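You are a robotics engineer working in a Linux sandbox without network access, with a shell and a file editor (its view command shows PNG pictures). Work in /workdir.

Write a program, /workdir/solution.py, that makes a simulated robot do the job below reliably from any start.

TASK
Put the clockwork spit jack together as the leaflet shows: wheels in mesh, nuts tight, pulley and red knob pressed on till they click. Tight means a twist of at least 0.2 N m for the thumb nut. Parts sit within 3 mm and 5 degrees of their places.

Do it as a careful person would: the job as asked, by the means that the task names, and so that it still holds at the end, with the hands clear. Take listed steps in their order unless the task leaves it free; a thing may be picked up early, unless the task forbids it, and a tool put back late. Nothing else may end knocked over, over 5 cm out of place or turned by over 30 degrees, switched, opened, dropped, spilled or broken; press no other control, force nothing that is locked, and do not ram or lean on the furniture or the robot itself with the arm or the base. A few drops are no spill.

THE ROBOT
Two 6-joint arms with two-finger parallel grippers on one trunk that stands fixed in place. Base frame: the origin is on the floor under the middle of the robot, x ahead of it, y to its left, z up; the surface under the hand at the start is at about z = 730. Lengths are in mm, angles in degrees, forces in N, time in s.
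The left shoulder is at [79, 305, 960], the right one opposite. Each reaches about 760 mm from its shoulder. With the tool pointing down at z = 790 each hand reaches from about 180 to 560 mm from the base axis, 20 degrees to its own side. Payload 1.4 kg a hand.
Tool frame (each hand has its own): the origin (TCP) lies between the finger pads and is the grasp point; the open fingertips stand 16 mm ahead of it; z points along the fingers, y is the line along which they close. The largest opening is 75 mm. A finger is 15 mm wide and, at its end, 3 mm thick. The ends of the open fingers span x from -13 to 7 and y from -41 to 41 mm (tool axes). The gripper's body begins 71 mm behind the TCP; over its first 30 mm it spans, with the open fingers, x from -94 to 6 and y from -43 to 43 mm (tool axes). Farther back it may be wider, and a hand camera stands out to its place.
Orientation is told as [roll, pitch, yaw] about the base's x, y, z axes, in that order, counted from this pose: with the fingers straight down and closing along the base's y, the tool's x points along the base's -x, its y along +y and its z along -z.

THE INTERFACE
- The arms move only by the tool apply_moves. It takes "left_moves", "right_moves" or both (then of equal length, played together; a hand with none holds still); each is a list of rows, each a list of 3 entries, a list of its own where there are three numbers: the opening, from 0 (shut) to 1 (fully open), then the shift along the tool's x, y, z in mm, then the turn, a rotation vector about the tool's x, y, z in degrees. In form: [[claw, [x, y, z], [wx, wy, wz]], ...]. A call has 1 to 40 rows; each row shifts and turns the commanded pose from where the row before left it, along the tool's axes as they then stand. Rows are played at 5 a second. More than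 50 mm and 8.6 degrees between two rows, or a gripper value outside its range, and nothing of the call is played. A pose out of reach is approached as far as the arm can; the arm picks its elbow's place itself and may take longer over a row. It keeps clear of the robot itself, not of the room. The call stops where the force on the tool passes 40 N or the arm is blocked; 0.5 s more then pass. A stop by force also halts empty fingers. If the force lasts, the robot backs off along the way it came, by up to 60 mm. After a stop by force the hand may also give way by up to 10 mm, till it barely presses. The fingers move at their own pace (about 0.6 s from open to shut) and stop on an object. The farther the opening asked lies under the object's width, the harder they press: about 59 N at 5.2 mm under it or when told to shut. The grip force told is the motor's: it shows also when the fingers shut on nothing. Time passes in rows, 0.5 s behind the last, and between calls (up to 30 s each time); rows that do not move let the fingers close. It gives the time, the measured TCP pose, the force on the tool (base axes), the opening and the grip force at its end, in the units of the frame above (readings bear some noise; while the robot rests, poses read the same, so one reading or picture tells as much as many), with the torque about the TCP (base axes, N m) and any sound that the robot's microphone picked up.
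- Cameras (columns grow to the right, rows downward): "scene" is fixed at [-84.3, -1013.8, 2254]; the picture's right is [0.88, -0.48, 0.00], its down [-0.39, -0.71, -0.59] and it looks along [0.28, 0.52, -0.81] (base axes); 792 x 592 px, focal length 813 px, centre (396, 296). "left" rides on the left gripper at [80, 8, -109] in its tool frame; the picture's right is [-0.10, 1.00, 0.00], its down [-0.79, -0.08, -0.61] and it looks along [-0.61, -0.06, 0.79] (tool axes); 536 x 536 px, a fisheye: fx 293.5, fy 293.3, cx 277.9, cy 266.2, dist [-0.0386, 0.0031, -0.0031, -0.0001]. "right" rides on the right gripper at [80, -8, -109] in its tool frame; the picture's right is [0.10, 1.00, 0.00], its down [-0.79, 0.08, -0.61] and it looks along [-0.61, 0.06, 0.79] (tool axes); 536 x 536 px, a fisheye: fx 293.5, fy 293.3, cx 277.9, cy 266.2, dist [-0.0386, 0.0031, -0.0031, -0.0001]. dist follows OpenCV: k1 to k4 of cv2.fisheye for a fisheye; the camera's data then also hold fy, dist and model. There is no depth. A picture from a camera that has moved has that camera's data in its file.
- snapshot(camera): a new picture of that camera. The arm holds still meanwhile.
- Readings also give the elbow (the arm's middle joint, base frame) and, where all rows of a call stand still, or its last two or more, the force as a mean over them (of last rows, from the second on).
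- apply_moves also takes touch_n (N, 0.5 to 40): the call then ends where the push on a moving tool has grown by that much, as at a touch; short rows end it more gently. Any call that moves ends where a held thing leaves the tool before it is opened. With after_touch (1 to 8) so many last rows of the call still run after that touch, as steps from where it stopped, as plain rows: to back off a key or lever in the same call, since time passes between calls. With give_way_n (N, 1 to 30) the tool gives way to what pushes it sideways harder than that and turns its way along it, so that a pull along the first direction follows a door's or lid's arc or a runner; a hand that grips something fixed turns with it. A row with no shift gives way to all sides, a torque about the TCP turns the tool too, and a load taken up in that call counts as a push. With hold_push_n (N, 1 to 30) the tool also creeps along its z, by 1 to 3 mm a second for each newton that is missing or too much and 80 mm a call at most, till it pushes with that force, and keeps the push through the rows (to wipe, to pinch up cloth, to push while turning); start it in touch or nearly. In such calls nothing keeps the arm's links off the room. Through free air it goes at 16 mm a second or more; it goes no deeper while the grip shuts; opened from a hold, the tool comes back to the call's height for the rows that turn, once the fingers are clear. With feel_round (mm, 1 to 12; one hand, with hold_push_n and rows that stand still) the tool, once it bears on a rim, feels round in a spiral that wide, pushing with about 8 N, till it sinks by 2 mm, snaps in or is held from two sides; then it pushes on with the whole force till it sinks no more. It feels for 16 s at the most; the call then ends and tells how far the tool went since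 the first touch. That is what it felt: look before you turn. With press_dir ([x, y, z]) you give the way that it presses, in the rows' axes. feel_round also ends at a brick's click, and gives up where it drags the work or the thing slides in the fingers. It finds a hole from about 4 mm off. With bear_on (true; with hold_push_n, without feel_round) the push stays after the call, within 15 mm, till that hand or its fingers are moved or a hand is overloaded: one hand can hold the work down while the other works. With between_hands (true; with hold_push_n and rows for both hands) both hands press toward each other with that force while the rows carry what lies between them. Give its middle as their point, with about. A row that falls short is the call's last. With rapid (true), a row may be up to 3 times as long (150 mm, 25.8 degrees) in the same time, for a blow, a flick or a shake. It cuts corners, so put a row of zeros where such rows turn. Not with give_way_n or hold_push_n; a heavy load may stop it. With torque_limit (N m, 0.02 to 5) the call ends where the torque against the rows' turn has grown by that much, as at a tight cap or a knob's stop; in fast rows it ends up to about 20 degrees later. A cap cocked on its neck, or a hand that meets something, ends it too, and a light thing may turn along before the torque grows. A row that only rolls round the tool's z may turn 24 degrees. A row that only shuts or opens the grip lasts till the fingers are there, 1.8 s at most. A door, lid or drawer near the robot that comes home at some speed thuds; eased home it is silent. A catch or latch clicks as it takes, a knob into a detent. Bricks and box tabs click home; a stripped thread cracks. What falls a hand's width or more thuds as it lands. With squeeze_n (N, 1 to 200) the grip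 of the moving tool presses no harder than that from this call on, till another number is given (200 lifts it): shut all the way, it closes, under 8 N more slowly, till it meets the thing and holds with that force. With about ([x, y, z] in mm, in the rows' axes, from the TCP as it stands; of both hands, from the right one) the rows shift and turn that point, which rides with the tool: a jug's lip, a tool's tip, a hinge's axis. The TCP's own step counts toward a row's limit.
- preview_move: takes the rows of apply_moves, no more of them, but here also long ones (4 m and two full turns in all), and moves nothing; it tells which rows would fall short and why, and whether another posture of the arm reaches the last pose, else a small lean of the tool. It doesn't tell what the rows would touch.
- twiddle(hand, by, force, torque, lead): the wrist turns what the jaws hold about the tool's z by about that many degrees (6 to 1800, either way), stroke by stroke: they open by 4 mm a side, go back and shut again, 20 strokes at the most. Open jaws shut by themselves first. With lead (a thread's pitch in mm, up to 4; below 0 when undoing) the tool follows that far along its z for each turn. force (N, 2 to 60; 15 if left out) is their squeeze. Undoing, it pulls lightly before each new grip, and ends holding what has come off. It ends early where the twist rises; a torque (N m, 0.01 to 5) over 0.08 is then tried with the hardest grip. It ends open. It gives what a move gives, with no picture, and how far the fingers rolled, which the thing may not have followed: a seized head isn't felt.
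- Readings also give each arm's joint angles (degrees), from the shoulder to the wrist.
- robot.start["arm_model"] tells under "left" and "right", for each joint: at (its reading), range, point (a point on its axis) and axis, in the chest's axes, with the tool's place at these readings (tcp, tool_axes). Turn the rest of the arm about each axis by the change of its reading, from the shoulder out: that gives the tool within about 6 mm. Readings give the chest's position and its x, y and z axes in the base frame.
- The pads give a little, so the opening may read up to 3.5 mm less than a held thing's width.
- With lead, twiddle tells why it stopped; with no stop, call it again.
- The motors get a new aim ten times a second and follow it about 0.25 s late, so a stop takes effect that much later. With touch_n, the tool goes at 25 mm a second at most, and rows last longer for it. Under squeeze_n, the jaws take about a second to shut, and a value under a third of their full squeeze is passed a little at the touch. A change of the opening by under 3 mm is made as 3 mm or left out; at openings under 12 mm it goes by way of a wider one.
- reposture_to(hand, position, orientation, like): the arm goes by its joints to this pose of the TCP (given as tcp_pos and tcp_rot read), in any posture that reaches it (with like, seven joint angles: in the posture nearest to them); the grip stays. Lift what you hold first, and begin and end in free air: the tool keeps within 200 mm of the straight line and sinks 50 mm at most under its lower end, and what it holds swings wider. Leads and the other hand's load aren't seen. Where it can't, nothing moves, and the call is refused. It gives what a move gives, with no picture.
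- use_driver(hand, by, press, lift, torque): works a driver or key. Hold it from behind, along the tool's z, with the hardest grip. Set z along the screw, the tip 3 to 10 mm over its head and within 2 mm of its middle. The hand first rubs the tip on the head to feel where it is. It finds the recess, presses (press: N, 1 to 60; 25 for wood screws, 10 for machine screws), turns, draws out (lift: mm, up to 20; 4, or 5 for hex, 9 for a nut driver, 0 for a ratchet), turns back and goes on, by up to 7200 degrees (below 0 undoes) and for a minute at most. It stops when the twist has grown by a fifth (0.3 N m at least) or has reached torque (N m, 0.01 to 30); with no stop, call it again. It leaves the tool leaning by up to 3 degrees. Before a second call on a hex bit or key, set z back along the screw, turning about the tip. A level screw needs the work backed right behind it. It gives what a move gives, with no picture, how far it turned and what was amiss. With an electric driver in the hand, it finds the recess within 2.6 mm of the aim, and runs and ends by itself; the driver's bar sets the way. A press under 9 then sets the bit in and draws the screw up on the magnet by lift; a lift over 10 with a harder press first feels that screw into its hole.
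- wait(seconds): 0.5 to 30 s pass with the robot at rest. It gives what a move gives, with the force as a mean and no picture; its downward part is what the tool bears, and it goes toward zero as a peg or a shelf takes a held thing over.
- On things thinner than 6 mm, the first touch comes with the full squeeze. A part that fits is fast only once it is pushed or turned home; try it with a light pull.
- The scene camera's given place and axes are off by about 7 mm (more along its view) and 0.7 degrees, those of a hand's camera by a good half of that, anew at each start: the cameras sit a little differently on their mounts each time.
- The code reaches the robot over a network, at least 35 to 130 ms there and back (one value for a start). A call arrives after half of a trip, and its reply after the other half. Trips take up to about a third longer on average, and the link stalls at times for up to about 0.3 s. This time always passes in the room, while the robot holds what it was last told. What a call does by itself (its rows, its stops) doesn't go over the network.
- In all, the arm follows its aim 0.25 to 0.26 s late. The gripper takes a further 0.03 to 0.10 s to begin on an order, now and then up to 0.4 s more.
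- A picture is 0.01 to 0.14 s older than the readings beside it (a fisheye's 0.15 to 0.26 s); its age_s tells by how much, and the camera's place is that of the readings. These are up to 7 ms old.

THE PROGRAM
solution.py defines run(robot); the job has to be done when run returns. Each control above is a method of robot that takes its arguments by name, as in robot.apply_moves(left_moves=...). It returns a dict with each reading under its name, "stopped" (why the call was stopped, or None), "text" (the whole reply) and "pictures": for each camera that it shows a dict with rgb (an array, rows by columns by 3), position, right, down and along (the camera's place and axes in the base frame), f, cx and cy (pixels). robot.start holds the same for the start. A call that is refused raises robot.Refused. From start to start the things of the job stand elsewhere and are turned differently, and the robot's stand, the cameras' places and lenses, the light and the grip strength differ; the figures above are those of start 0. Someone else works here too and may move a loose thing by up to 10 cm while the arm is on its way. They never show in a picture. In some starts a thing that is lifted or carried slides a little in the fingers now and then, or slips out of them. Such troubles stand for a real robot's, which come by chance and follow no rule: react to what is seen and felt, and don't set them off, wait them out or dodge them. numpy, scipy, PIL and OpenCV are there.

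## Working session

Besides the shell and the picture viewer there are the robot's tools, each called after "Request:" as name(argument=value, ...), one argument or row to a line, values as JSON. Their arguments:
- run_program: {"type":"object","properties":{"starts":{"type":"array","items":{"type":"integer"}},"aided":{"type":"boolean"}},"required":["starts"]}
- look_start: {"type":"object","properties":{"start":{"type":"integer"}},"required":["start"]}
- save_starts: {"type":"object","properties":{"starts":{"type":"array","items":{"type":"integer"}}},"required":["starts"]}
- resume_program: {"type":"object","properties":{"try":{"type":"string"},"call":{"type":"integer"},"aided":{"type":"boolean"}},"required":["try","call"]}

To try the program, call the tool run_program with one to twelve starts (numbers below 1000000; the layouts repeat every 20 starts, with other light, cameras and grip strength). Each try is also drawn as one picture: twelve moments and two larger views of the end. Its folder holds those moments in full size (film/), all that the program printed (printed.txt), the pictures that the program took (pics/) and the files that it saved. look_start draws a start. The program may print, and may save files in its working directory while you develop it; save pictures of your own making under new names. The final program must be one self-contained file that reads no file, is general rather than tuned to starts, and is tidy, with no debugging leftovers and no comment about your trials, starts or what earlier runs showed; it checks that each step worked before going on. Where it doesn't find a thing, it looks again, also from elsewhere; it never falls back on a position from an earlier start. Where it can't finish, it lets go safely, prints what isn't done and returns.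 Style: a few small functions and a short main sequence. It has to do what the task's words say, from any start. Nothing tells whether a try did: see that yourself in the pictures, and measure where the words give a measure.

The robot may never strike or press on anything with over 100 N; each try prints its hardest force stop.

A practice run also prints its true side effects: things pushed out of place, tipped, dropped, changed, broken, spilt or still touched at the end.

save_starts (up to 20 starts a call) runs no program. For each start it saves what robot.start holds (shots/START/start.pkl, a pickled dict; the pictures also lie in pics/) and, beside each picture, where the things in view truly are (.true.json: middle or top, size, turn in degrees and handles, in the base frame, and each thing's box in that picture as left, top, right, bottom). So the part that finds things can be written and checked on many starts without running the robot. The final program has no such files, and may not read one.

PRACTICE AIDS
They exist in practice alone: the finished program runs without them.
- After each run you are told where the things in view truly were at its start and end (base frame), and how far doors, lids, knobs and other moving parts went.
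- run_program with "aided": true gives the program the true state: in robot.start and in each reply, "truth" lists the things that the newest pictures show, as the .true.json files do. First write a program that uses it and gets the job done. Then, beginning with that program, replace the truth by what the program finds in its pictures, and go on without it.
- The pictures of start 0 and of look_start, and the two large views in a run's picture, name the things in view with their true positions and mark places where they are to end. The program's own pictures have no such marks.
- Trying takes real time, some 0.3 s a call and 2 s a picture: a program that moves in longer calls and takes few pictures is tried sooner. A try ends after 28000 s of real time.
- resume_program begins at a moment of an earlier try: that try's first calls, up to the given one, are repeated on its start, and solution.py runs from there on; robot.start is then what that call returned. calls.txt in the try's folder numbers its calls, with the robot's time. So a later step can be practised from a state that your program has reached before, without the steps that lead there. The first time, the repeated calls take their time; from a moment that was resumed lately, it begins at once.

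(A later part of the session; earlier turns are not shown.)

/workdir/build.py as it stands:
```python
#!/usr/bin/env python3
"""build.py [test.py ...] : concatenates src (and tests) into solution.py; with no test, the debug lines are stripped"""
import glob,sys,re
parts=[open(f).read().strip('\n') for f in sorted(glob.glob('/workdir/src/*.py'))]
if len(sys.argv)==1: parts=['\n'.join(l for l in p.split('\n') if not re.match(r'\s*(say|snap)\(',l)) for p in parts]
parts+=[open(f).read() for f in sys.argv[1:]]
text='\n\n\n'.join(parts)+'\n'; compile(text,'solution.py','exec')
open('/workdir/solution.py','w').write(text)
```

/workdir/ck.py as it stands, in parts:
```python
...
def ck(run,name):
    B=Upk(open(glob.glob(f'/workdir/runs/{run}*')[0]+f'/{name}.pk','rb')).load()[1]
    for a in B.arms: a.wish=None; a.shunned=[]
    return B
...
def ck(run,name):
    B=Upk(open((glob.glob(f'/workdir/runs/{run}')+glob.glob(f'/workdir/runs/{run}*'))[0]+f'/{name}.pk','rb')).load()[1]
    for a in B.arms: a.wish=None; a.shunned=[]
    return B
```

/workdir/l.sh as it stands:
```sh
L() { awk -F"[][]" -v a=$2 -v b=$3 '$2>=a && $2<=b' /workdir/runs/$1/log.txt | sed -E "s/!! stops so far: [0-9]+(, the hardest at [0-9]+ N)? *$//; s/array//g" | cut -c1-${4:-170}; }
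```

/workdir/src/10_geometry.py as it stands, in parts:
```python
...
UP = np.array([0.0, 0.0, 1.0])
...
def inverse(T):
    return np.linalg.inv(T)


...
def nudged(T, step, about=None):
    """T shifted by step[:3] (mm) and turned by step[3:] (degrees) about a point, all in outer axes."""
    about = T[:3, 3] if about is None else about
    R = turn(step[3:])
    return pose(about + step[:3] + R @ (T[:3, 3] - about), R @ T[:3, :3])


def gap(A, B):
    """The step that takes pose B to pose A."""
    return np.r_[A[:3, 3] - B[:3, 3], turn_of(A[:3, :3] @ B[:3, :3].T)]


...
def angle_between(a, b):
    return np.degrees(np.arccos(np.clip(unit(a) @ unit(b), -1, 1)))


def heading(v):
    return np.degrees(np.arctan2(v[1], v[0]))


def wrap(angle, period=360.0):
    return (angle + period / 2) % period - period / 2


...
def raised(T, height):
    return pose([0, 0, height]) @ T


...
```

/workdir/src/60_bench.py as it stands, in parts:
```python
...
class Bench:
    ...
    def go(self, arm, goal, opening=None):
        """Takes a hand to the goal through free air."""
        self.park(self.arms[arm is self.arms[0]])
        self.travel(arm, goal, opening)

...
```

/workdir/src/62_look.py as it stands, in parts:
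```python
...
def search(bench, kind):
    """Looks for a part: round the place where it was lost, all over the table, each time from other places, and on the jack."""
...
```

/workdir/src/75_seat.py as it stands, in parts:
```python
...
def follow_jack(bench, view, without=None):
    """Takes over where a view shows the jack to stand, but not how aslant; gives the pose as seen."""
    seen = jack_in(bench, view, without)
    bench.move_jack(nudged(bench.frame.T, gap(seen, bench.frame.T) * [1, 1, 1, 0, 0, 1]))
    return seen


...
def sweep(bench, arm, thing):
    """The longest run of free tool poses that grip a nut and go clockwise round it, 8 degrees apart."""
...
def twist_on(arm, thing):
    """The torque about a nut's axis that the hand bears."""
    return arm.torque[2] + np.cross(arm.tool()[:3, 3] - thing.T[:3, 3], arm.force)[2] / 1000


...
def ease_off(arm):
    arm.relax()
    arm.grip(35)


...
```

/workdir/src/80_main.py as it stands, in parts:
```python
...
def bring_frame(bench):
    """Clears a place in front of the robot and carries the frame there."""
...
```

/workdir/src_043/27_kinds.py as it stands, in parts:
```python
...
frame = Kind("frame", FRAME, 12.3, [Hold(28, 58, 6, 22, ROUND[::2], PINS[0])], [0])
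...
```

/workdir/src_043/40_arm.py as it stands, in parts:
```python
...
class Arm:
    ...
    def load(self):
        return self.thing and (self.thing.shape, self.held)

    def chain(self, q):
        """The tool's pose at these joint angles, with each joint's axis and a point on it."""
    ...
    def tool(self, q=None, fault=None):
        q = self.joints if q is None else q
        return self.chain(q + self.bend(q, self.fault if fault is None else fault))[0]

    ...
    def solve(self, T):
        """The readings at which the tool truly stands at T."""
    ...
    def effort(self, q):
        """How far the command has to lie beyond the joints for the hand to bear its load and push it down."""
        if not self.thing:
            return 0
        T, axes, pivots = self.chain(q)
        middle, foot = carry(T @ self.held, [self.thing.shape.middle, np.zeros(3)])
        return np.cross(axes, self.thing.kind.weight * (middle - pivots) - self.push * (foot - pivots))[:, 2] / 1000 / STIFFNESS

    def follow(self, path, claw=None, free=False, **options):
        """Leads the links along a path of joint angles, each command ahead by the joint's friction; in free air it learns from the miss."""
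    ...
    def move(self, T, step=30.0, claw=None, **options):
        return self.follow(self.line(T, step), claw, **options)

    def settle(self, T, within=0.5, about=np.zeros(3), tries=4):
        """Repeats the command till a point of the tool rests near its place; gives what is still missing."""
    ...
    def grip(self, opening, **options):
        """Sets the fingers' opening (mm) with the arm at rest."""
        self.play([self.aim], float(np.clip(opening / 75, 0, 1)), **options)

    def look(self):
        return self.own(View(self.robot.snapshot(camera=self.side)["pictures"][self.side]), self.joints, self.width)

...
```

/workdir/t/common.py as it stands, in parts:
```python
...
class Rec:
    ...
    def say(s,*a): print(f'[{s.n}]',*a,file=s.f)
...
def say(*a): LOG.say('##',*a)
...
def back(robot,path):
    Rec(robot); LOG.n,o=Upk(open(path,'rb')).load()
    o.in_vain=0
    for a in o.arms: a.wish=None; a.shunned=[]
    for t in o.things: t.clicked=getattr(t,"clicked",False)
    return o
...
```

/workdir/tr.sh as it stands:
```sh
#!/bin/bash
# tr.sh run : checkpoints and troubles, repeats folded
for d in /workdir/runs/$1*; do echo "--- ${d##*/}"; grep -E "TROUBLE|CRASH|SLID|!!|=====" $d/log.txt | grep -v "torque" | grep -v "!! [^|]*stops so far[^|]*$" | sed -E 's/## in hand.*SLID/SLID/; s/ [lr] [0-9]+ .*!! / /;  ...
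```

```bash
cd /workdir; ./tr.sh 047 | fold -w 250; cat runs/047*/printed.txt | head; grep -h "tighten" runs/047*/log.txt | sed -E 's/.*, ([-0-9.]+, [-0-9.]+)\]/\1/' | tr '\n' '|'; ls runs/047_start20 | grep -v jpg | tr '\n' ' '
```

```text
--- 047_start20
bring_frame[134] <[190] the frame isn't where it was> s0[206] s1[234] s2[258] s3[280] s4[305] s5[400] s6[426] s7[466] s8[510] s9[648] s10[848] <[871] stopped in row 4 (right hand): the held thing left the tool; the> <[872] the thumb nut has slipped o
ut of the fingers> s11[1283] s12[1309] <[1324] thud | stopped in row 10 (left hand): the held thing left the t> <[1325] the pawl has slipped out of the fingers> s13[1363] s14[1388] <[1416] snap> s15[1420] s16[1440] <[1466] snap> finished[1472] 
--- 047_start22
bring_frame[135] s0[157] s1[186] s2[215] s3[240] s4[265] s5[293] s6[356] s7[386] s8[428] s9[589] s10[758] s11[924] s12[953] s13[978] s14[1004] <[1042] snap> s15[1046] s16[1069] <[1090] snap> finished[1096] 
--- 047_start28
bring_frame[134] s0[158] s1[189] s2[213] s3[237] s4[263] s5[287] s6[315] <[353] the pillar doesn't go home> <[357] SLID> s7[404] s8[436] s9[571] s10[696] s11[862] s12[890] s13[929] s14[956] <[981] snap> s15[985] <[998] stopped in row 5 (right hand): 
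the held thing left the tool; the> <[999] the bell has slipped out of the fingers> s16[1036] <[1108] snap> finished[1114] 
--- 047_start29
bring_frame[133] s0[152] <[156] the spring barrel isn't where it was> +s1[214] s2[237] s3[260] s4[281] s5[371] s6[401] s7[428] s8[471] s9[567] s10[728] <[742] stopped in row 7 (right hand): the held thing left the tool; the> <[743] the thumb nut has 
slipped out of the fingers> s11[1023] s12[1070] s13[1092] s14[1114] <[1154] snap> s15[1158] s16[1181] <[1203] snap> finished[1209] 
--- 047_start44
bring_frame[136] s0[163] s1[195] s2[220] s3[246] s4[321] s5[451] s6[488] s7[521] s8[569] s9[672] s10[862] s11[1036] s12[1062] s13[1082] s14[1108] <[1132] snap> s15[1136] s16[1171] <[1196] snap> finished[1202] 
--- 047_start54
bring_frame[132] <[148] stopped in row 8 (right hand): the arm was blocked; the commande> <[149] travel [221.6 10.1 -2.2 -3.2 3.3 -0.2]> <[150] stopped in row 1 (right hand): the arm was blocked; the commande> <[152] stopped in row 4 (right hand): th
e arm was blocked; the commande> <[155] SLID> s0[162] s1[192] s2[223] s3[248] s4[289] s5[317] s6[341] s7[374] s8[406] s9[518] s10[653] s11[830] s12[863] s13[888] s14[985] <[1027] snap> s15[1031] <[1036] the bell isn't where it was> s16[1068] <[1099] 
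snap> finished[1105] 
[615] ## tighten [0.26, 0.42]|0.23, 0.43|0.41, 0.64|0.04, 0.08|0.05, 0.07|0.37, 0.43|0.31, 0.42|[1254] ## tighten [0.2, 0.52]|0.37, 0.56|0.31, 0.43|[585] ## tighten [0.53]|0.31, 0.51|0.41, 0.48|0.4, 0.45|0.29, 0.52|[567] ## tighten [0.37, 0.44]|0.32, 0.44|0.3, 0.42|0.41, 0.47|[563] ## tighten [0.49]|[711] ## tighten [0.3, 0.45]|[724] ## tighten [0.39, 0.48]|0.05, 0.05|0.36, 0.65|0.32, 0.44|0.03, 0.06|0.04, 0.01|0.3, 0.46|0.39, 0.54|0.03, 0.01|0.35, 0.42|0.4, 0.45|0.05, 0.06|0.4, 0.48|-0.02, 0.06|0.37, 0.48|arm.pk bring_frame.pk calls.txt film film.png log.txt pics printed.txt s0.pk s1.pk s10.pk s11.pk s12.pk s13.pk s14.pk s15.pk s16.pk s2.pk s3.pk s4.pk s5.pk s6.pk s7.pk s8.pk s9.pk solution.py views.pk 
```

View /workdir/runs/047_start20/film.png

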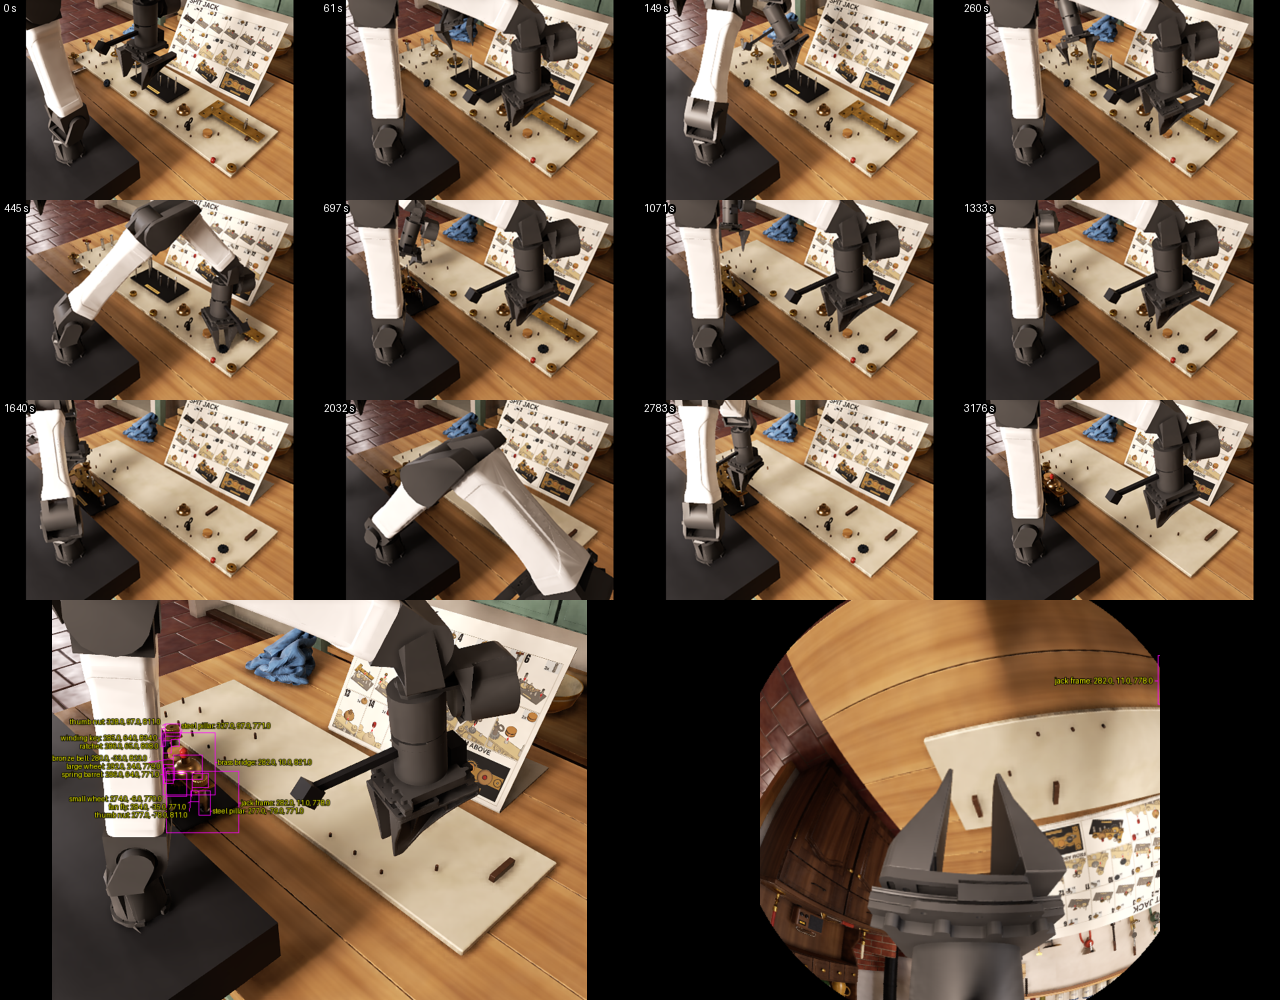

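```bash
cd /workdir && . ./l.sh; L 047_start54 132 162 330 | grep -v "found\|way up" | cut -c1-330 | head -40; L 047_start20 174 206 170 | grep -v "anchor" | head -24
```

```text
[132] ## ===== bring_frame clock 316.7 cpu 81 MB 333 06:17
[132] ## plan frame 0 cost 1.7 0.3 1
[133] l 0 anchor [558.4, 451.0, 901.2] F [1.4, -0.1, -0.4] M [-0.01, 0.04, -0.03] w 74.9 0.2 
[134] l 40  [295.0, 478.6, 930.1] F [0.8, -0.2, -0.1] M [0.05, 0.02, 0.0] w 74.9 0.0 
[135] r 0 anchor [319.9, -474.5, 935.8] F [1.0, -1.3, -0.3] M [0.0, 0.02, -0.01] w 74.9 0.1 
[136] r 40  [582.8, -22.1, 890.8] F [-5.5, -3.4, -0.6] M [-0.01, -0.04, -0.02] w 19.4 0.1 
[137] r 8  [558.2, 57.9, 876.4] F [-2.9, -1.6, -0.7] M [0.0, 0.01, -0.03] w 19.4 0.1 
[138] ## approach frame right 1969 [ 4.4  3.   0.9 -0.1  0.2 -0.2] 6 [-10.1   6.8  49.1] [-0.4  0.3 -0.9]
[138] ## way in [0. 0. 0.]
[139] r 7  [567.5, 54.4, 822.4] F [-0.2, 0.1, 0.9] M [-0.05, 0.02, 0.01] w 19.4 0.1 
[140] r 2  [564.5, 58.0, 820.5] F [7.2, 3.3, -0.2] M [-0.03, 0.05, 0.02] w 19.4 0.2 
[141] r 2  [563.7, 59.0, 821.5] F [2.8, 2.5, -0.2] M [-0.01, -0.04, -0.03] w 19.4 0.0 
[142] r 3  [561.6, 58.3, 800.8] F [-2.7, -2.4, 1.4] M [0.02, 0.03, -0.03] w 19.4 0.1 
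[143] r 2  [565.5, 56.1, 803.7] F [3.2, 2.5, -0.4] M [-0.02, 0.06, 0.0] w 19.4 0.1 
[144] r 2  [565.8, 55.0, 804.1] F [0.4, 0.4, -1.0] M [0.04, 0.0, 0.01] w 19.4 0.0 
[145] r 2  [568.2, 55.5, 810.8] F [0.8, 0.3, -1.1] M [-0.01, -0.06, 0.01] w 19.4 0.1 
[145] ## at [-0.8  0.7 -0.3] [-0.1 -0.7  0.2 -0.1 -0.  -0. ]
[146] r 1 {'squeeze_n': 60} [566.6, 57.3, 811.2] F [1.2, 2.8, -0.1] M [-0.07, -0.39, 0.01] w 5.5 54.1 
[146] ## next False 0.3 0
[146] ## next False 0.3 0
[147] r 0 anchor [566.5, 57.4, 811.3] F [3.5, 4.9, 0.2] M [-0.23, -0.23, 0.0] w 5.5 53.9 
[148] r 38  [540.1, 50.3, 812.3] F [-5.3, -0.5, -8.4] M [-0.15, -0.26, -0.03] w 5.8 53.5 !! stopped in row 8 (right hand): the arm was blocked; the commanded pose is now the measured one
[149] r 0 anchor [544.7, 51.8, 814.6] F [-1.9, -1.4, -11.4] M [0.03, -0.09, 0.07] w 5.8 54.1 
[149] ## TROUBLE travel [221.6  10.1  -2.2  -3.2   3.3  -0.2]
[150] r 1  [545.3, 52.4, 808.6] F [-0.2, 0.8, -1.4] M [-0.07, 0.02, -0.06] w 5.8 54.1 !! stopped in row 1 (right hand): the arm was blocked; the commanded pose is now the measured one
[151] r 0 anchor [546.8, 52.3, 813.7] F [4.3, 2.6, -9.1] M [0.09, -0.19, 0.01] w 5.8 53.8 
[152] r 4  [537.3, 45.0, 812.0] F [1.5, 0.5, -10.6] M [0.3, -0.22, 0.03] w 5.0 54.5 !! stopped in row 4 (right hand): the arm was blocked; the commanded pose is now the measured one
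[153] r 0 anchor [541.4, 48.7, 815.0] F [-6.7, -5.0, -12.5] M [0.2, -0.26, 0.04] w 5.8 53.6 
[154] r 29  [321.7, 40.0, 814.7] F [0.1, 0.5, -11.5] M [0.12, -0.14, -0.01] w 5.8 54.3 
[155] ## in hand (196, ([-2.2, -0.5, -0.5,  1.9, -1.4,  1.8])) (512, ([ -0.9,  -0.1,   7.6,   0.9, -10.7,   1.6])) SLID
[156] r 12  [327.0, 41.3, 802.9] F [-1.1, -2.0, -11.3] M [0.25, -0.24, -0.04] w 5.8 54.0 
[157] r 7  [325.8, 47.7, 796.2] F [-0.1, -0.4, -11.3] M [0.25, -0.16, -0.02] w 5.8 53.7 
[158] r 5  [330.1, 47.6, 795.2] F [-3.2, -1.5, -10.9] M [0.1, -0.23, 0.0] w 5.8 54.1 
[158] ## down [ 6.9  6.7  1.1  0.1 -0.3  0.2] [ -3.2  -1.5 -10.9]
[159] r 1  [327.2, 48.1, 793.2] F [-2.8, -1.1, -3.2] M [-0.08, -0.33, 0.0] w 5.8 54.1 
[160] r 1  [327.5, 47.8, 793.3] F [-1.2, -1.7, -1.1] M [0.01, -0.03, -0.01] w 17.8 0.1 
[161] r 11  [326.6, 44.0, 859.5] F [0.4, 0.0, -0.5] M [0.04, -0.03, -0.03] w 17.8 0.0 
[162] ## jack 0.65 [-3.1  2.1  3.5 -0.  -0.  -4.8]
[162] ## ===== s0 clock 405.4 cpu 86 MB 333 06:18
[162] ## plan spring barrel 0 cost 1.0 0.8 1
[175] r 34  [511.9, -106.3, 863.4] F [0.3, 0.4, 1.6] M [-0.04, 0.02, 0.01] w 20.3 0.1 
[176] ## approach frame right 460 [ 4.9  6.6 -1.  -0.8 -0.1  3.7] 6 [-9.5  7.8 49.1] [-0.5  0.2 -0.9]
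[176] ## way in [0. 0. 0.]
[177] r 8  [513.4, -100.0, 802.3] F [1.7, 0.5, 0.0] M [-0.02, 0.06, 0.0] w 20.3 0.1 
[178] r 2  [516.8, -99.9, 803.3] F [-3.3, -1.4, 0.0] M [0.02, 0.0, -0.01] w 20.3 0.1 
[179] r 3  [515.9, -99.7, 790.3] F [0.5, 0.9, 1.1] M [0.02, 0.04, 0.01] w 20.3 0.0 
[179] ## at [1.2 0.1 1.5] [-0.1 -0.1 -0.  -0.1 -0.   0.1]
[180] r 1 {'squeeze_n': 60} [516.0, -99.8, 790.0] F [-0.3, 0.5, 2.1] M [-0.03, 0.08, 0.06] w 5.6 58.8 
[180] ## next False 0.3 0
[180] ## next False 0.3 0
[182] r 34  [291.6, 40.2, 800.1] F [0.6, -0.6, -11.8] M [0.16, -0.12, 0.0] w 5.6 59.1 
[183] ## in hand (188, ([-2.4, -0.8, -1.1,  0.1, -1.6,  0.2])) (339, ([ -8.3,   0. ,  13.3,  -0.4, -11.2,  -0.4])) 
[184] r 3  [291.0, 38.8, 788.7] F [-0.7, -2.5, -10.6] M [0.07, -0.04, 0.02] w 5.6 58.7 
[185] r 7  [292.1, 40.1, 784.2] F [-1.1, -2.5, -2.8] M [-0.03, 0.13, 0.02] w 5.6 58.7 
[186] r 3  [294.6, 38.5, 784.1] F [-2.2, -3.3, -7.8] M [0.02, -0.06, -0.03] w 5.6 59.2 
[186] ## down [ 1.5  0.5  6.   0.  -0.3 -0. ] [-2.2 -3.3 -7.8]
[187] r 2  [291.4, 38.7, 783.0] F [0.8, 0.5, 0.4] M [-0.02, 0.08, 0.09] w 5.6 58.6 
[188] r 1  [292.4, 38.0, 783.0] F [-1.2, 0.5, 0.4] M [0.0, 0.01, -0.04] w 20.5 0.1 
[189] r 12  [293.5, 36.0, 853.9] F [-0.1, 0.2, -2.2] M [0.03, 0.03, -0.03] w 20.5 0.1 
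[190] ## jack 0.25 [-3.1 -5.3  2.8 -0.   0.1 -0.9]
[190] ## TROUBLE the frame isn't where it was
[192] r 34  [305.8, -476.6, 931.2] F [0.8, -0.3, -0.7] M [-0.02, -0.04, 0.03] w 20.5 0.1 
[194] l 40  [380.3, 92.6, 921.6] F [-2.6, 1.0, -0.9] M [0.03, -0.03, -0.03] w 74.9 0.0 
[195] l 12  [351.3, 13.2, 914.3] F [-1.6, 0.7, 0.5] M [0.01, -0.03, -0.02] w 74.9 0.1 
```

```bash
cd /workdir && cat al.py; export OMP_NUM_THREADS=1 OPENBLAS_NUM_THREADS=1 && cat > _s.py <<'E'
from ck import *
import re
for d in sorted(glob.glob('runs/04[02-7]_*')):
    run=os.path.basename(d)
    if not os.path.exists(d+'/s0.pk') or not os.path.exists(d+'/bring_frame.pk'): continue
    try: B=ck(run,'bring_frame')
    except Exception as e: continue
    recs=[]
    with open(d+'/arm.pk','rb') as f:
        try:
            while 1: recs.append(pickle.load(f))
        except EOFError: pass
    fr=[r for r in recs if r[15]=='frame']
    if not fr: continue
    r=fr[0]; arm=B.arms[r[1]=='right']
    arm.thing=B.frame; q=r[4]; arm.held=inverse(arm.tool(q))@B.frame.T
    e=arm.effort(q); T0=arm.chain(q)[0]; g=gap(arm.chain(q+e)[0],T0)
    log=[l for l in open(d+'/log.txt') if 'blocked' in l and r[0]-3<=int(l[1:l.index(']')])<=fr[-1][0]]
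    print(run[:11],r[1][0],'reach %.0f'%np.linalg.norm((T0[:3,3]-arm.base)[:2]),'pitch %.0f'%angle_between(T0[:3,2],-UP),'offset %.0f'%np.linalg.norm(g[:3]),'turn %.0f'%np.linalg.norm(g[3:]),'elbow %.0f'%q[2],[re.search(r' [lr] (\d+) ',l).group(1)+':'+(re.search(r'row (\d+)',l) or [0,'?'])[1] for l in log])
E
python3 _s.py | sort -k8 -n
```

```text
from ck import *
def armlog(run):
    out=[]; f=open(f'/workdir/runs/{run}/arm.pk','rb')
    while True:
        try: r=pickle.load(f)
        except EOFError: break
        out.append(dict(zip('n side free stopped q0 j0 lead0 bias0 aim0 path count aim lead q j thing force torque'.split(),r)))
    return out
042_start9 l reach 483 pitch 20 offset 55 turn 8 elbow 75 []
047_start29 l reach 483 pitch 21 offset 55 turn 8 elbow 75 []
046_start37 l reach 517 pitch 20 offset 57 turn 8 elbow 53 []
045_start32 l reach 501 pitch 20 offset 58 turn 8 elbow 65 []
045_start21 l reach 526 pitch 13 offset 62 turn 9 elbow 49 []
047_start20 r reach 499 pitch 30 offset 63 turn 9 elbow 82 []
046_start46 l reach 546 pitch 22 offset 65 turn 9 elbow 38 []
042_start0 r reach 493 pitch 31 offset 66 turn 10 elbow 86 []
045_start26 l reach 546 pitch 22 offset 66 turn 9 elbow 40 []
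045_start33 r reach 535 pitch 28 offset 68 turn 10 elbow 62 []
045_start30 r reach 558 pitch 31 offset 73 turn 10 elbow 55 []
040_start14 l reach 567 pitch 31 offset 76 turn 11 elbow 35 []
043_start38 r reach 562 pitch 27 offset 76 turn 11 elbow 53 []
046_start23 l reach 559 pitch 24 offset 76 turn 11 elbow 49 []
040_start18 r reach 561 pitch 27 offset 77 turn 11 elbow 55 []
042_start3 l reach 557 pitch 25 offset 77 turn 11 elbow 50 []
042_start8 r reach 537 pitch 31 offset 78 turn 12 elbow 73 []
047_start28 r reach 539 pitch 32 offset 78 turn 12 elbow 73 []
042_start5 r reach 584 pitch 32 offset 83 turn 12 elbow 46 []
046_start25 r reach 588 pitch 32 offset 83 turn 12 elbow 44 []
043_start39 r reach 584 pitch 33 offset 84 turn 12 elbow 46 []
046_start35 l reach 578 pitch 27 offset 84 turn 12 elbow 38 []
040_start16 l reach 570 pitch 19 offset 88 turn 14 elbow 43 []
046_start36 l reach 571 pitch 19 offset 88 turn 14 elbow 43 []
040_start11 r reach 605 pitch 33 offset 91 turn 13 elbow 35 []
043_start31 r reach 605 pitch 43 offset 91 turn 13 elbow 36 []
040_start4 r reach 605 pitch 40 offset 92 turn 13 elbow 40 []
043_start24 r reach 604 pitch 40 offset 92 turn 13 elbow 39 []
047_start44 r reach 604 pitch 40 offset 92 turn 14 elbow 40 []
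045_start51 r reach 603 pitch 43 offset 94 turn 14 elbow 45 []
042_start2 r reach 604 pitch 42 offset 99 turn 15 elbow 54 ['40:40']
043_start34 r reach 619 pitch 36 offset 99 turn 14 elbow 40 ['40:40']
047_start22 r reach 605 pitch 42 offset 99 turn 15 elbow 54 []
047_start54 r reach 621 pitch 36 offset 100 turn 14 elbow 41 ['38:8', '1:1', '4:4']
040_start7 r reach 612 pitch 43 offset 117 turn 18 elbow 57 []
043_start27 r reach 611 pitch 43 offset 117 turn 18 elbow 58 []
```

```bash
cd /workdir && cat > t/x.py <<'E'
def run(robot):
    B=back(robot,'/workdir/runs/047_start22/s11.pk')
    for thing in [t for t in B.seated if t.kind is nut]:
        arm = max(B.arms, key=lambda arm: len(sweep(B, arm, thing)))
        poses=sweep(B,arm,thing)
        B.go(arm, raised(poses[len(poses) // 2], 30), 35)
        follow_jack(B, arm.look())
        poses=sweep(B,arm,thing); p=poses[len(poses)//2]
        arm.settle(raised(p,15),1.5); arm.move(p,4); arm.settle(p,1.0)
        arm.grip(0,squeeze_n=60); tw=[]; y0=heading(arm.tool()[:3,0])
        for angle in range(2,62,3):
            arm.follow([arm.solve(nudged(p, np.r_[0, 0, 0, angle * UP], thing.T[:3, 3]))])
            tw.append('%.0f:%.2f'%(wrap(heading(arm.tool()[:3,0])-y0),twist_on(arm,thing)))
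        say('UNDO',' '.join(tw))
        ease_off(arm); arm.move(raised(arm.tool(),30),6)
E
python3 build.py t/common.py t/x.py
```

```text
(no output)
```

Request:
resume_program(
  try="047_start22",
  call=924,
)

```text
start 22: the program ran to its end; ended at 2104 s after 97 calls; force stops 0; side effects: none; picture: runs/048_start22/film.png
truly, at the start (base frame, mm): jack frame middle [556.0, 27.0, 790.0], turned -90.0 degrees; spring barrel middle [616.0, 216.0, 769.0], turned -46.0 degrees; large wheel middle [519.0, 297.0, 777.0], turned -90.0 degrees; small wheel middle [420.0, 345.0, 769.0], turned -72.0 degrees; fan fly middle [461.0, 243.0, 769.0], turned -71.0 degrees; steel pillar middle [456.0, 93.0, 770.0], turned -90.0 degrees; steel pillar middle [609.0, 309.0, 770.0], turned -137.0 degrees; steel pillar middle [385.0, 248.0, 737.0], turned 93.0 degrees; brass bridge middle [584.0, -299.0, 776.0], turned -90.0 degrees; ratchet middle [422.0, 462.0, 746.0], turned 139.0 degrees; steel pawl middle [426.0, 61.0, 746.0], turned 9.0 degrees; winding key middle [467.0, -297.0, 763.0], turned -143.0 degrees; bronze bell middle [516.0, -143.0, 757.0], turned -90.0 degrees; thumb nut middle [407.0, 1.0, 740.0], turned 162.0 degrees; thumb nut middle [411.0, -421.0, 740.0], turned 48.0 degrees; thumb nut middle [444.0, -196.0, 751.0], turned 160.0 degrees
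truly, at the end (base frame, mm): jack frame middle [295.0, -1.0, 778.0], turned -89.0 degrees; spring barrel middle [294.0, 52.0, 771.0], turned -128.0 degrees; large wheel middle [304.0, 12.0, 779.0], turned -166.0 degrees; small wheel middle [288.0, -19.0, 770.0], turned 180.0 degrees; steel pillar middle [333.0, 88.0, 771.0], turned -104.0 degrees; steel pillar middle [296.0, -90.0, 771.0], turned 104.0 degrees; steel pillar middle [254.0, 87.0, 771.0], turned 88.0 degrees; brass bridge middle [295.0, -2.0, 821.0], turned -90.0 degrees; ratchet middle [422.0, 462.0, 746.0], turned 139.0 degrees; steel pawl middle [426.0, 61.0, 746.0], turned 9.0 degrees; winding key middle [467.0, -297.0, 763.0], turned -143.0 degrees; bronze bell middle [516.0, -143.0, 757.0], turned -90.0 degrees; thumb nut middle [333.0, 88.0, 811.0], turned 91.0 degrees; thumb nut middle [296.0, -91.0, 811.0], turned 90.0 degrees; boxwood pulley middle [409.0, -358.0, 743.0], turned 84.0 degrees; bell knob middle [408.0, -242.0, 738.0], turned -110.0 degrees
```

```bash
cd /workdir && grep UNDO runs/048*/log.txt; grep tighten runs/047_start22/log.txt
```

```text
[955] ## UNDO 1:-0.16 4:-0.17 6:-0.23 9:-0.37 11:-0.38 15:-0.29 18:-0.26 21:-0.28 24:-0.19 28:-0.11 31:-0.13 34:-0.10 37:-0.05 41:-0.08 44:-0.06 47:-0.07 49:-0.12 52:-0.06 56:-0.04 58:-0.07
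[987] ## UNDO 0:-0.19 2:-0.36 5:-0.38 8:-0.39 12:-0.29 14:-0.32 18:-0.24 21:-0.18 24:-0.14 27:-0.11 30:-0.09 34:-0.09 37:-0.07 40:-0.08 43:-0.10 46:-0.05 49:-0.08 52:-0.05 56:-0.07 58:-0.04
[1018] ## UNDO 1:-0.12 4:-0.20 6:-0.35 9:-0.30 12:-0.27 15:-0.24 18:-0.13 22:-0.14 25:-0.13 28:-0.13 31:-0.08 34:-0.10 38:-0.14 41:-0.06 44:-0.10 46:-0.09 50:-0.06 53:-0.06 56:-0.06 59:-0.05
[572] ## tighten [0.25, 0.16, 0.16, 0.33, 0.35, 0.31, 0.43]
[585] ## tighten [0.53]
[738] ## tighten [0.16, 0.31, 0.51]
[754] ## tighten [0.18, 0.24, 0.33, 0.41, 0.48]
[920] ## tighten [0.27, 0.4, 0.45]
```

```bash
cd /workdir && cat > lint.py <<'E'
import ast,re,sys
src=open('/workdir/solution.py').read(); tree=ast.parse(src)
loads=[n.id for n in ast.walk(tree) if isinstance(n,ast.Name) and isinstance(n.ctx,ast.Load)]; attrs=[n.attr for n in ast.walk(tree) if isinstance(n,ast.Attribute) and isinstance(n.ctx,ast.Load)]
for n in tree.body:
    names=[n.name] if isinstance(n,(ast.FunctionDef,ast.ClassDef)) else [x.id for t in n.targets for x in ast.walk(t) if isinstance(x,ast.Name)] if isinstance(n,ast.Assign) else [(a.asname or a.name) for a in n.names] if isinstance(n,(ast.Import,ast.ImportFrom)) else []
    for x in names:
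        if x not in loads and x!='run': print('unused global',x)
    if isinstance(n,ast.ClassDef):
        for m in n.body:
            if isinstance(m,ast.FunctionDef) and m.name not in attrs and not m.name.startswith('__'): print('unused method',n.name,m.name)
for a in {n.attr for n in ast.walk(tree) if isinstance(n,ast.Attribute) and isinstance(n.ctx,ast.Store)}-set(attrs): print('unused attr',a)
calls=[n for n in ast.walk(tree) if isinstance(n,ast.Call)]
import builtins
glob={x.id for n in tree.body if isinstance(n,ast.Assign) for t in n.targets for x in ast.walk(t) if isinstance(x,ast.Name)}|{n.name for n in tree.body if isinstance(n,(ast.FunctionDef,ast.ClassDef))}|{(a.asname or a.name) for n in tree.body if isinstance(n,(ast.Import,ast.ImportFrom)) for a in n.names}|set(dir(builtins))
tops=[n for n in tree.body if isinstance(n,ast.FunctionDef)]+[m for n in tree.body if isinstance(n,ast.ClassDef) for m in n.body if isinstance(m,ast.FunctionDef)]
for f in tops:
    st={n.id for n in ast.walk(f) if isinstance(n,ast.Name) and isinstance(n.ctx,ast.Store)}|{a.arg for a in ast.walk(f) if isinstance(a,ast.arg)}|{h.name for h in ast.walk(f) if isinstance(h,ast.ExceptHandler) and h.name}|{g.name for g in ast.walk(f) if isinstance(g,ast.FunctionDef) and g is not f}
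    ld={n.id for n in ast.walk(f) if isinstance(n,ast.Name) and isinstance(n.ctx,ast.Load)}
    for x in st-ld-{'_','self'}: print('unused local',f.name,x)
    for x in ld-st-glob: print('UNDEFINED',f.name,x)
    for x in st&(glob-set(dir(builtins))): print('shadows',f.name,x)
    args=[a.arg for a in f.args.args if a.arg!='self']; mine=[c for c in calls if getattr(c.func,'id',getattr(c.func,'attr',''))==f.name]
    for k,a in list(enumerate(args))[len(args)-len(f.args.defaults):]:
        if mine and not any(len(c.args)>k or any(w.arg in (a,None) for w in c.keywords) or any(isinstance(s,ast.Starred) for s in c.args) for c in mine): print('default never overridden',f.name,a)
print('lines',src.count('\n'),'longest',sorted(len(l) for l in src.split('\n'))[-5:],'over 140:',sum(len(l)>140 for l in src.split('\n')),'longest fn',sorted((f.end_lineno-f.lineno+1,f.name) for f in tops)[-6:])
E
python3 build.py && python3 lint.py; cat src/20_shapes.py src/55_calib.py
```

```text
unused method Arm imagine
shadows lathe ring
default never overridden lathe T
default never overridden block T
default never overridden fit start
shadows calibrate mount
default never overridden sightings_of spread
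default never overridden sightings_of blurs
shadows borne_out ring
shadows rests spin
unused local persist trouble
default never overridden inside border
default never overridden pull about
default never overridden tool fault
default never overridden line about
default never overridden move claw
lines 2055 longest [155, 158, 159, 163, 174] over 140: 27 longest fn [(22, 'unload'), (24, 'get_bearings'), (24, 'tap_in'), (26, 'route'), (28, 'calibrate'), (30, 'screw_down')]
# ---------------------------------------------------------------- shapes of things

Piece = namedtuple("Piece", "edges sharp solids patches")    # an edge: its ends and the normals of both its faces


class Shape:
    """A rigid thing: edges that a camera may see, convex solids that hide what lies behind them, and a skin."""

    def __init__(self, *pieces):
        self.edges, self.sharp = np.concatenate([p.edges for p in pieces]), np.concatenate([p.sharp for p in pieces])
        self.patches, solids = [q for p in pieces for q in p.patches], [s for p in pieces for s in p.solids]
        self.planes = np.concatenate([planes for planes, _ in solids])
        self.first = np.cumsum([0] + [len(planes) for planes, _ in solids[:-1]])
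        self.stuff = np.array([stuff for _, stuff in solids])
        self.corners = self.edges[:, 0]
        self.middle, self.half = (self.corners.min(0) + self.corners.max(0)) / 2, np.ptp(self.corners, axis=0) / 2
        self.radius = np.linalg.norm(self.corners - self.middle, axis=1).max()

    def placed(self, T):
        """The thing as a piece of a larger one."""
        edges = self.edges @ T[:3, :3].T + np.outer([1, 1, 0, 0], T[:3, 3])
        solids = zip(np.split(self.planes * [1, 1, 1, -1] @ inverse(T) * [1, 1, 1, -1], self.first[1:]), self.stuff)
        return Piece(edges, self.sharp, list(solids), carry(T, self.patches))

    def distance(self, points):
        """About how far points in the thing's own axes lie outside it."""
        heights = self.planes[:, :3].astype(np.float32) @ points.T.astype(np.float32) - self.planes[:, 3:].astype(np.float32)
        return np.maximum(np.maximum.reduceat(heights, self.first).min(0), (np.abs(points - self.middle) - self.half).max(1))

    @cache
    def skin(self, spacing):
        """Points all over the surface, about so far apart."""
        def between(a, b):
            return np.linspace(a, b, int(np.linalg.norm(b - a, axis=-1).max() / spacing) + 2)

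        points = np.concatenate([self.corners, *[between(*between(*patch).transpose(1, 0, 2)).reshape(-1, 3) for patch in self.patches]])
        return points[np.unique(np.round(points / spacing) @ [1, 2e3, 4e6], return_index=True)[1]].astype(np.float32)

    def outline(self, T, eye, spacing):
        """Points and directions along the edges that face the eye, about one to each spacing."""
        a, b, n1, n2 = self.edges.transpose(1, 0, 2)
        look = carry(inverse(T), eye) - a
        one, two = (look * n1).sum(1) > 0, (look * n2).sum(1) > 0
        shown = (one != two) | (self.sharp & one)
        a, step = a[shown], (b - a)[shown]
        ends = np.cumsum(np.linalg.norm(np.cross(step, unit(look[shown])), axis=1))
        at = np.arange(spacing / 2, ends[-1], spacing)
        i = np.searchsorted(ends, at)
        share = 1 - (ends[i] - at) / np.diff(np.r_[0, ends])[i]
        return carry(T, a[i] + step[i] * share[:, None]), unit(step[i]) @ T[:3, :3].T

    def cast(self, T, eye, rays):
        """How far each ray from the eye goes till it meets the thing (inf if never), and the stuff it meets."""
        eye, rays = carry(inverse(T), eye), rays @ T[:3, :3]
        depth, stuff = np.full(len(rays), np.inf), np.full(len(rays), -1)
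        near = np.linalg.norm(np.cross(rays, self.middle - eye), axis=1) < self.radius
        if near.any():
            rate = (self.planes[:, :3] @ rays[near].T).astype(np.float32) + np.float32(1e-9)
            reach = (self.planes[:, 3] - self.planes[:, :3] @ eye).astype(np.float32)[:, None] / rate
            enter = np.maximum.reduceat(np.where(rate < 0, reach, 0), self.first)
            leave = np.minimum.reduceat(np.where(rate > 0, reach, np.inf), self.first)
            enter[enter >= leave] = np.inf
            depth[near] = enter.min(0)
            stuff[near] = np.where(np.isfinite(depth[near]), self.stuff[enter.argmin(0)], -1)
        return depth, stuff


def stack(rings, stuff, solid=True):
    """A piece whose skin runs through rings of points, from below to above, each counter-clockwise."""
    rings = np.asarray(rings, float)
    beside = np.roll(rings, -1, 1)
    sides = unit(np.cross(beside[1:] - rings[:-1], rings[1:] - beside[:-1]))
    lids = [unit(np.cross(r, np.roll(r, -1, 0)).sum(0)) for r in rings]
    faces = np.concatenate([[np.tile(-lids[0], (rings.shape[1], 1))], sides, [np.tile(lids[-1], (rings.shape[1], 1))]])
    edges = np.concatenate([np.stack([rings, beside, faces[:-1], faces[1:]], 2).reshape(-1, 4, 3),
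                            np.stack([rings[:-1], rings[1:], np.roll(sides, 1, 1), sides], 2).reshape(-1, 4, 3)])
    solids = []
    for k in range(len(sides) if solid else 0):
        if (rings[k + 1].mean(0) - rings[k].mean(0)) @ lids[k] > 0.05:
            normals = np.vstack([sides[k], -lids[k], lids[k + 1]])
            solids.append((np.c_[normals, (rings[k:k + 2].reshape(-1, 3) @ normals.T).max(0)], stuff))
    closed = np.concatenate([0 * rings[:1] + rings[0].mean(0), rings, 0 * rings[:1] + rings[-1].mean(0)])
    pairs = np.stack([closed, np.roll(closed, -1, 1)], 2)
    return Piece(edges, (edges[:, 2] * edges[:, 3]).sum(1) < 0.6, solids, np.stack([pairs[:-1], pairs[1:]], 2).reshape(-1, 2, 2, 3))


def lathe(profile, stuff, at=(0, 0), T=np.eye(4), sides=20, solid=True):
    """A round piece about an upright axis; the profile lists radius, height, radius, height and so on."""
    angles = (np.arange(sides) + 0.5) * 2 * np.pi / sides
    ring = np.c_[np.cos(angles), np.sin(angles), 0 * angles] / np.cos(np.pi / sides) ** 0.7
    return stack([carry(T, ring * r + [*at, z]) for r, z in np.reshape(profile, (-1, 2))], stuff, solid)


def slab(polygon, low, high, stuff, T=np.eye(4)):
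    return stack([carry(T, [[x, y, z] for x, y in polygon]) for z in (low, high)], stuff)


def block(x0, x1, y0, y1, low, high, stuff, T=np.eye(4)):
    return slab([(x0, y0), (x1, y0), (x1, y1), (x0, y1)], low, high, stuff, T)


def hole(radius, z, at=(0, 0), facing=1, sides=20):
    """The rim of a bore in a face that looks up (facing 1) or down (-1)."""
    edges = lathe([radius, z, radius, z + 1], 0, at, sides=sides).edges[:sides]
    edges[:, 2:] = facing * UP
    return Piece(edges, np.ones(sides, bool), [], [])


def rounded(piece):
    """A piece whose creases don't show."""
    return piece._replace(sharp=piece.sharp & False)


def unseen(piece):
    """A piece that takes up room, but whose edges are too ragged to look for."""
    return rounded(piece)._replace(edges=piece.edges * [[1], [1], [0], [0]])


def ring(major, minor, T, stuff):
    """A ring about T's z axis."""
    section = [[major + minor * np.cos(a), 0, -minor * np.sin(a)] for a in np.arange(8) * np.pi / 4]
    return rounded(stack([carry(T @ pose(R=turn(UP, angle)), section) for angle in range(0, 361, 24)], stuff))
# ---------------------------------------------------------------- calibration

FAULT_SPREAD = np.array([1.0, 0.8, 0.8, 2.5, 2.0, 2.5, 3.0, 3.0, 4.5, 0.45, 0.45, 0.45])
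WOBBLE = np.array([0.5, 0.5, 0.5, 0.08, 0.08, 0.08])    # of a calibrated camera's pose
Sighting = namedtuple("Sighting", "view thing seen information")    # seen is the thing's pose in the camera's axes


def find_mount(arm, views):
    """Finds the camera's place on its mount from the fingers, which the views show at several openings."""
    trust, best = np.diag(FAULT_SPREAD[6:] ** -2), (0, None, None)
    for offset in [np.zeros(3), *np.eye(3) * 5, *np.eye(3) * -5]:
        T = pose(offset)
        for blur in (4, 3, 2, 1.5, 1, 0.7):
            pulls = []
            for view in views:
                view.T, view.masks = arm.lens, []
                pulls.append(view.pull(fingers(round(view.width)), T, [(PALM, T)], blur))
            H, g, found, _ = (sum(x) for x in zip(*pulls))
            A = lever(arm.lens[:3, 3])
            T = nudged(T, np.linalg.solve(H / 4 + A.T @ trust @ A, g / 4 - A.T @ trust @ A @ gap(T, np.eye(4))))
        best = max(best, (found, gap(inverse(T) @ arm.lens, arm.lens), np.linalg.inv(A).T @ H @ np.linalg.inv(A) / 4), key=lambda b: b[0])
    arm.fault[6:], arm.mount_seen = best[1], best[1:]


def find_frame(view):
    """The frame's pose from its black plate, with no guess to start from; and how well it fits."""
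    picture, grid = top_view(view, (150, -520), (860, 520), MAT_TOP + PLATE, 3.0)
    shown = view.sees(grid.reshape(-1, 3)).reshape(grid.shape[:2])
    dark = (picture.max(2) < 0.42 * np.percentile(picture.max(2)[shown], 85)) & shown
    dark = cv2.morphologyEx(dark.astype(np.uint8), cv2.MORPH_CLOSE, np.ones((3, 3)))
    dark = cv2.morphologyEx(dark, cv2.MORPH_OPEN, cv2.getStructuringElement(cv2.MORPH_ELLIPSE, (7, 7)))
    best = (None, 0.0, None)
    for contour in cv2.findContours(dark, cv2.RETR_EXTERNAL, cv2.CHAIN_APPROX_SIMPLE)[0]:
        box = cv2.boxPoints(cv2.minAreaRect(contour))[:, ::-1] * 3.0 + grid[0, 0, :2]
        short, long = sorted(np.diff(box[:3], axis=0), key=np.linalg.norm)
        if 170 < np.linalg.norm(long) < 270 and 85 < np.linalg.norm(short) < 155:
            for yaw in heading(long) + np.array([0, 180]):
                guess = pose([*box.mean(0), MAT_TOP], turn(UP, yaw))
                tried = fit(FRAME, guess, [view], np.array([20, 20, 20, 4, 4, 6]), (6, 5, 4, 3, 3, 2, 2, 1.5, 1, 1, 0.7))
                best = max(best, tried, key=lambda b: b[1])
    return best


def calibrate(arms, sightings):
    """Finds each arm's fault, and where the sighted things stand; they are taken to be level."""
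    things, size = list(dict.fromkeys(s.thing for s in sightings)), len(FAULT_SPREAD)
    for turns in range(6):
        H = np.diag(np.r_[np.tile(FAULT_SPREAD ** -2, len(arms)), np.full(3 * len(things), 0.01)])
        g, misses = -H @ np.r_[np.concatenate([arm.fault for arm in arms]), np.zeros(3 * len(things))], []
        for k, arm in enumerate(arms):
            mount = slice(size * k + 6, size * k + 12)
            H[mount, mount] += arm.mount_seen[1]
            g[mount] += arm.mount_seen[1] @ (arm.mount_seen[0] - arm.fault[6:12])
        for view, thing, seen, information in sightings:
            arm, k = view.arm, size * arms.index(view.arm)
            arm.own(view, view.q, view.width)
            A, J = lever(thing.T[:3, 3] - view.eye), np.zeros((6, len(g)))
            tool, J[:, k:k + 6] = arm.rates(view.q + arm.bend(view.q, arm.fault), thing.T[:3, 3])
            J[:, k + 6:k + 12] = A @ np.kron(np.eye(2), tool[:3, :3])
            J[[0, 1, 5], size * len(arms) + 3 * things.index(thing) + np.arange(3)] = -1
            weight = np.linalg.inv(np.linalg.inv(information + 1e-4 * np.eye(6)) + A * WOBBLE ** 2 @ A.T)
            miss = gap(thing.T, view.T @ seen)
            misses.append(miss @ weight @ miss)
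            weight /= 1 + misses[-1] / max(15, 2 * np.median(misses)) if turns else 1
            H, g = H + J.T @ weight @ J, g + J.T @ weight @ miss
        steps = np.split(np.linalg.solve(H, g), [size * len(arms)])
        for arm, step in zip(arms, steps[0].reshape(-1, size)):
            arm.fault = arm.fault + step
        for thing, (x, y, yaw) in zip(things, steps[1].reshape(-1, 3)):
            thing.T = nudged(thing.T, np.array([x, y, 0, 0, 0, yaw]))
    return np.array(misses)


def sightings_of(thing, views, blockers=(), spread=np.array([3, 3, 3, 1, 1, 1.0]), blurs=(3, 2, 1.5, 1, 0.7, 0.7)):
    """Where each of the views that show a thing well has it."""
    fits = [(view, *fit(thing.shape, thing.T, [view], spread, blurs, blockers)) for view in views]
    return [Sighting(view, thing, inverse(view.T) @ T, information) for view, T, score, information in fits if score > 0.4]


def find_mat(views, near):
    """The mat's pose from its pale top; its middle lies near the given point."""
    votes = 0
    for view in views:
        picture, grid = top_view(view, (250, -700), (850, 700), MAT_TOP, 5.0)
        shown = view.sees(grid.reshape(-1, 3)).reshape(grid.shape[:2])
        paleness = picture[..., 2] / (picture[..., 0] + 20.0)
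        wood, pale = np.percentile(paleness[shown], [25, 85])
        votes = votes + shown * np.sign(paleness - (wood + pale) / 2) * (picture.max(2) > 70)
    inner, outer = (cv2.boxFilter(np.sign(votes), -1, size, normalize=False) for size in ((177, 49), (183, 55)))
    T = pose(grid.reshape(-1, 3)[np.where(np.linalg.norm(grid - near, axis=2) < 150, 4 * inner - 3 * outer, -np.inf).argmax()])
    return fit(MAT_SHAPE, T, views, np.array([10, 10, 0.01, 0.01, 0.01, 2]), (8, 6, 5, 4, 3, 2, 2, 1.5))


def steadied(view, mat):
    """The view, placed as the mat and its pegs have it."""
    T = fit(mat.shape, mat.T, [view], trust_about(mat.T, view.T, 1.5 * WOBBLE), (4, 3, 2, 1.5, 1))[0]
    view.T = mat.T @ inverse(T) @ view.T
    return view
```

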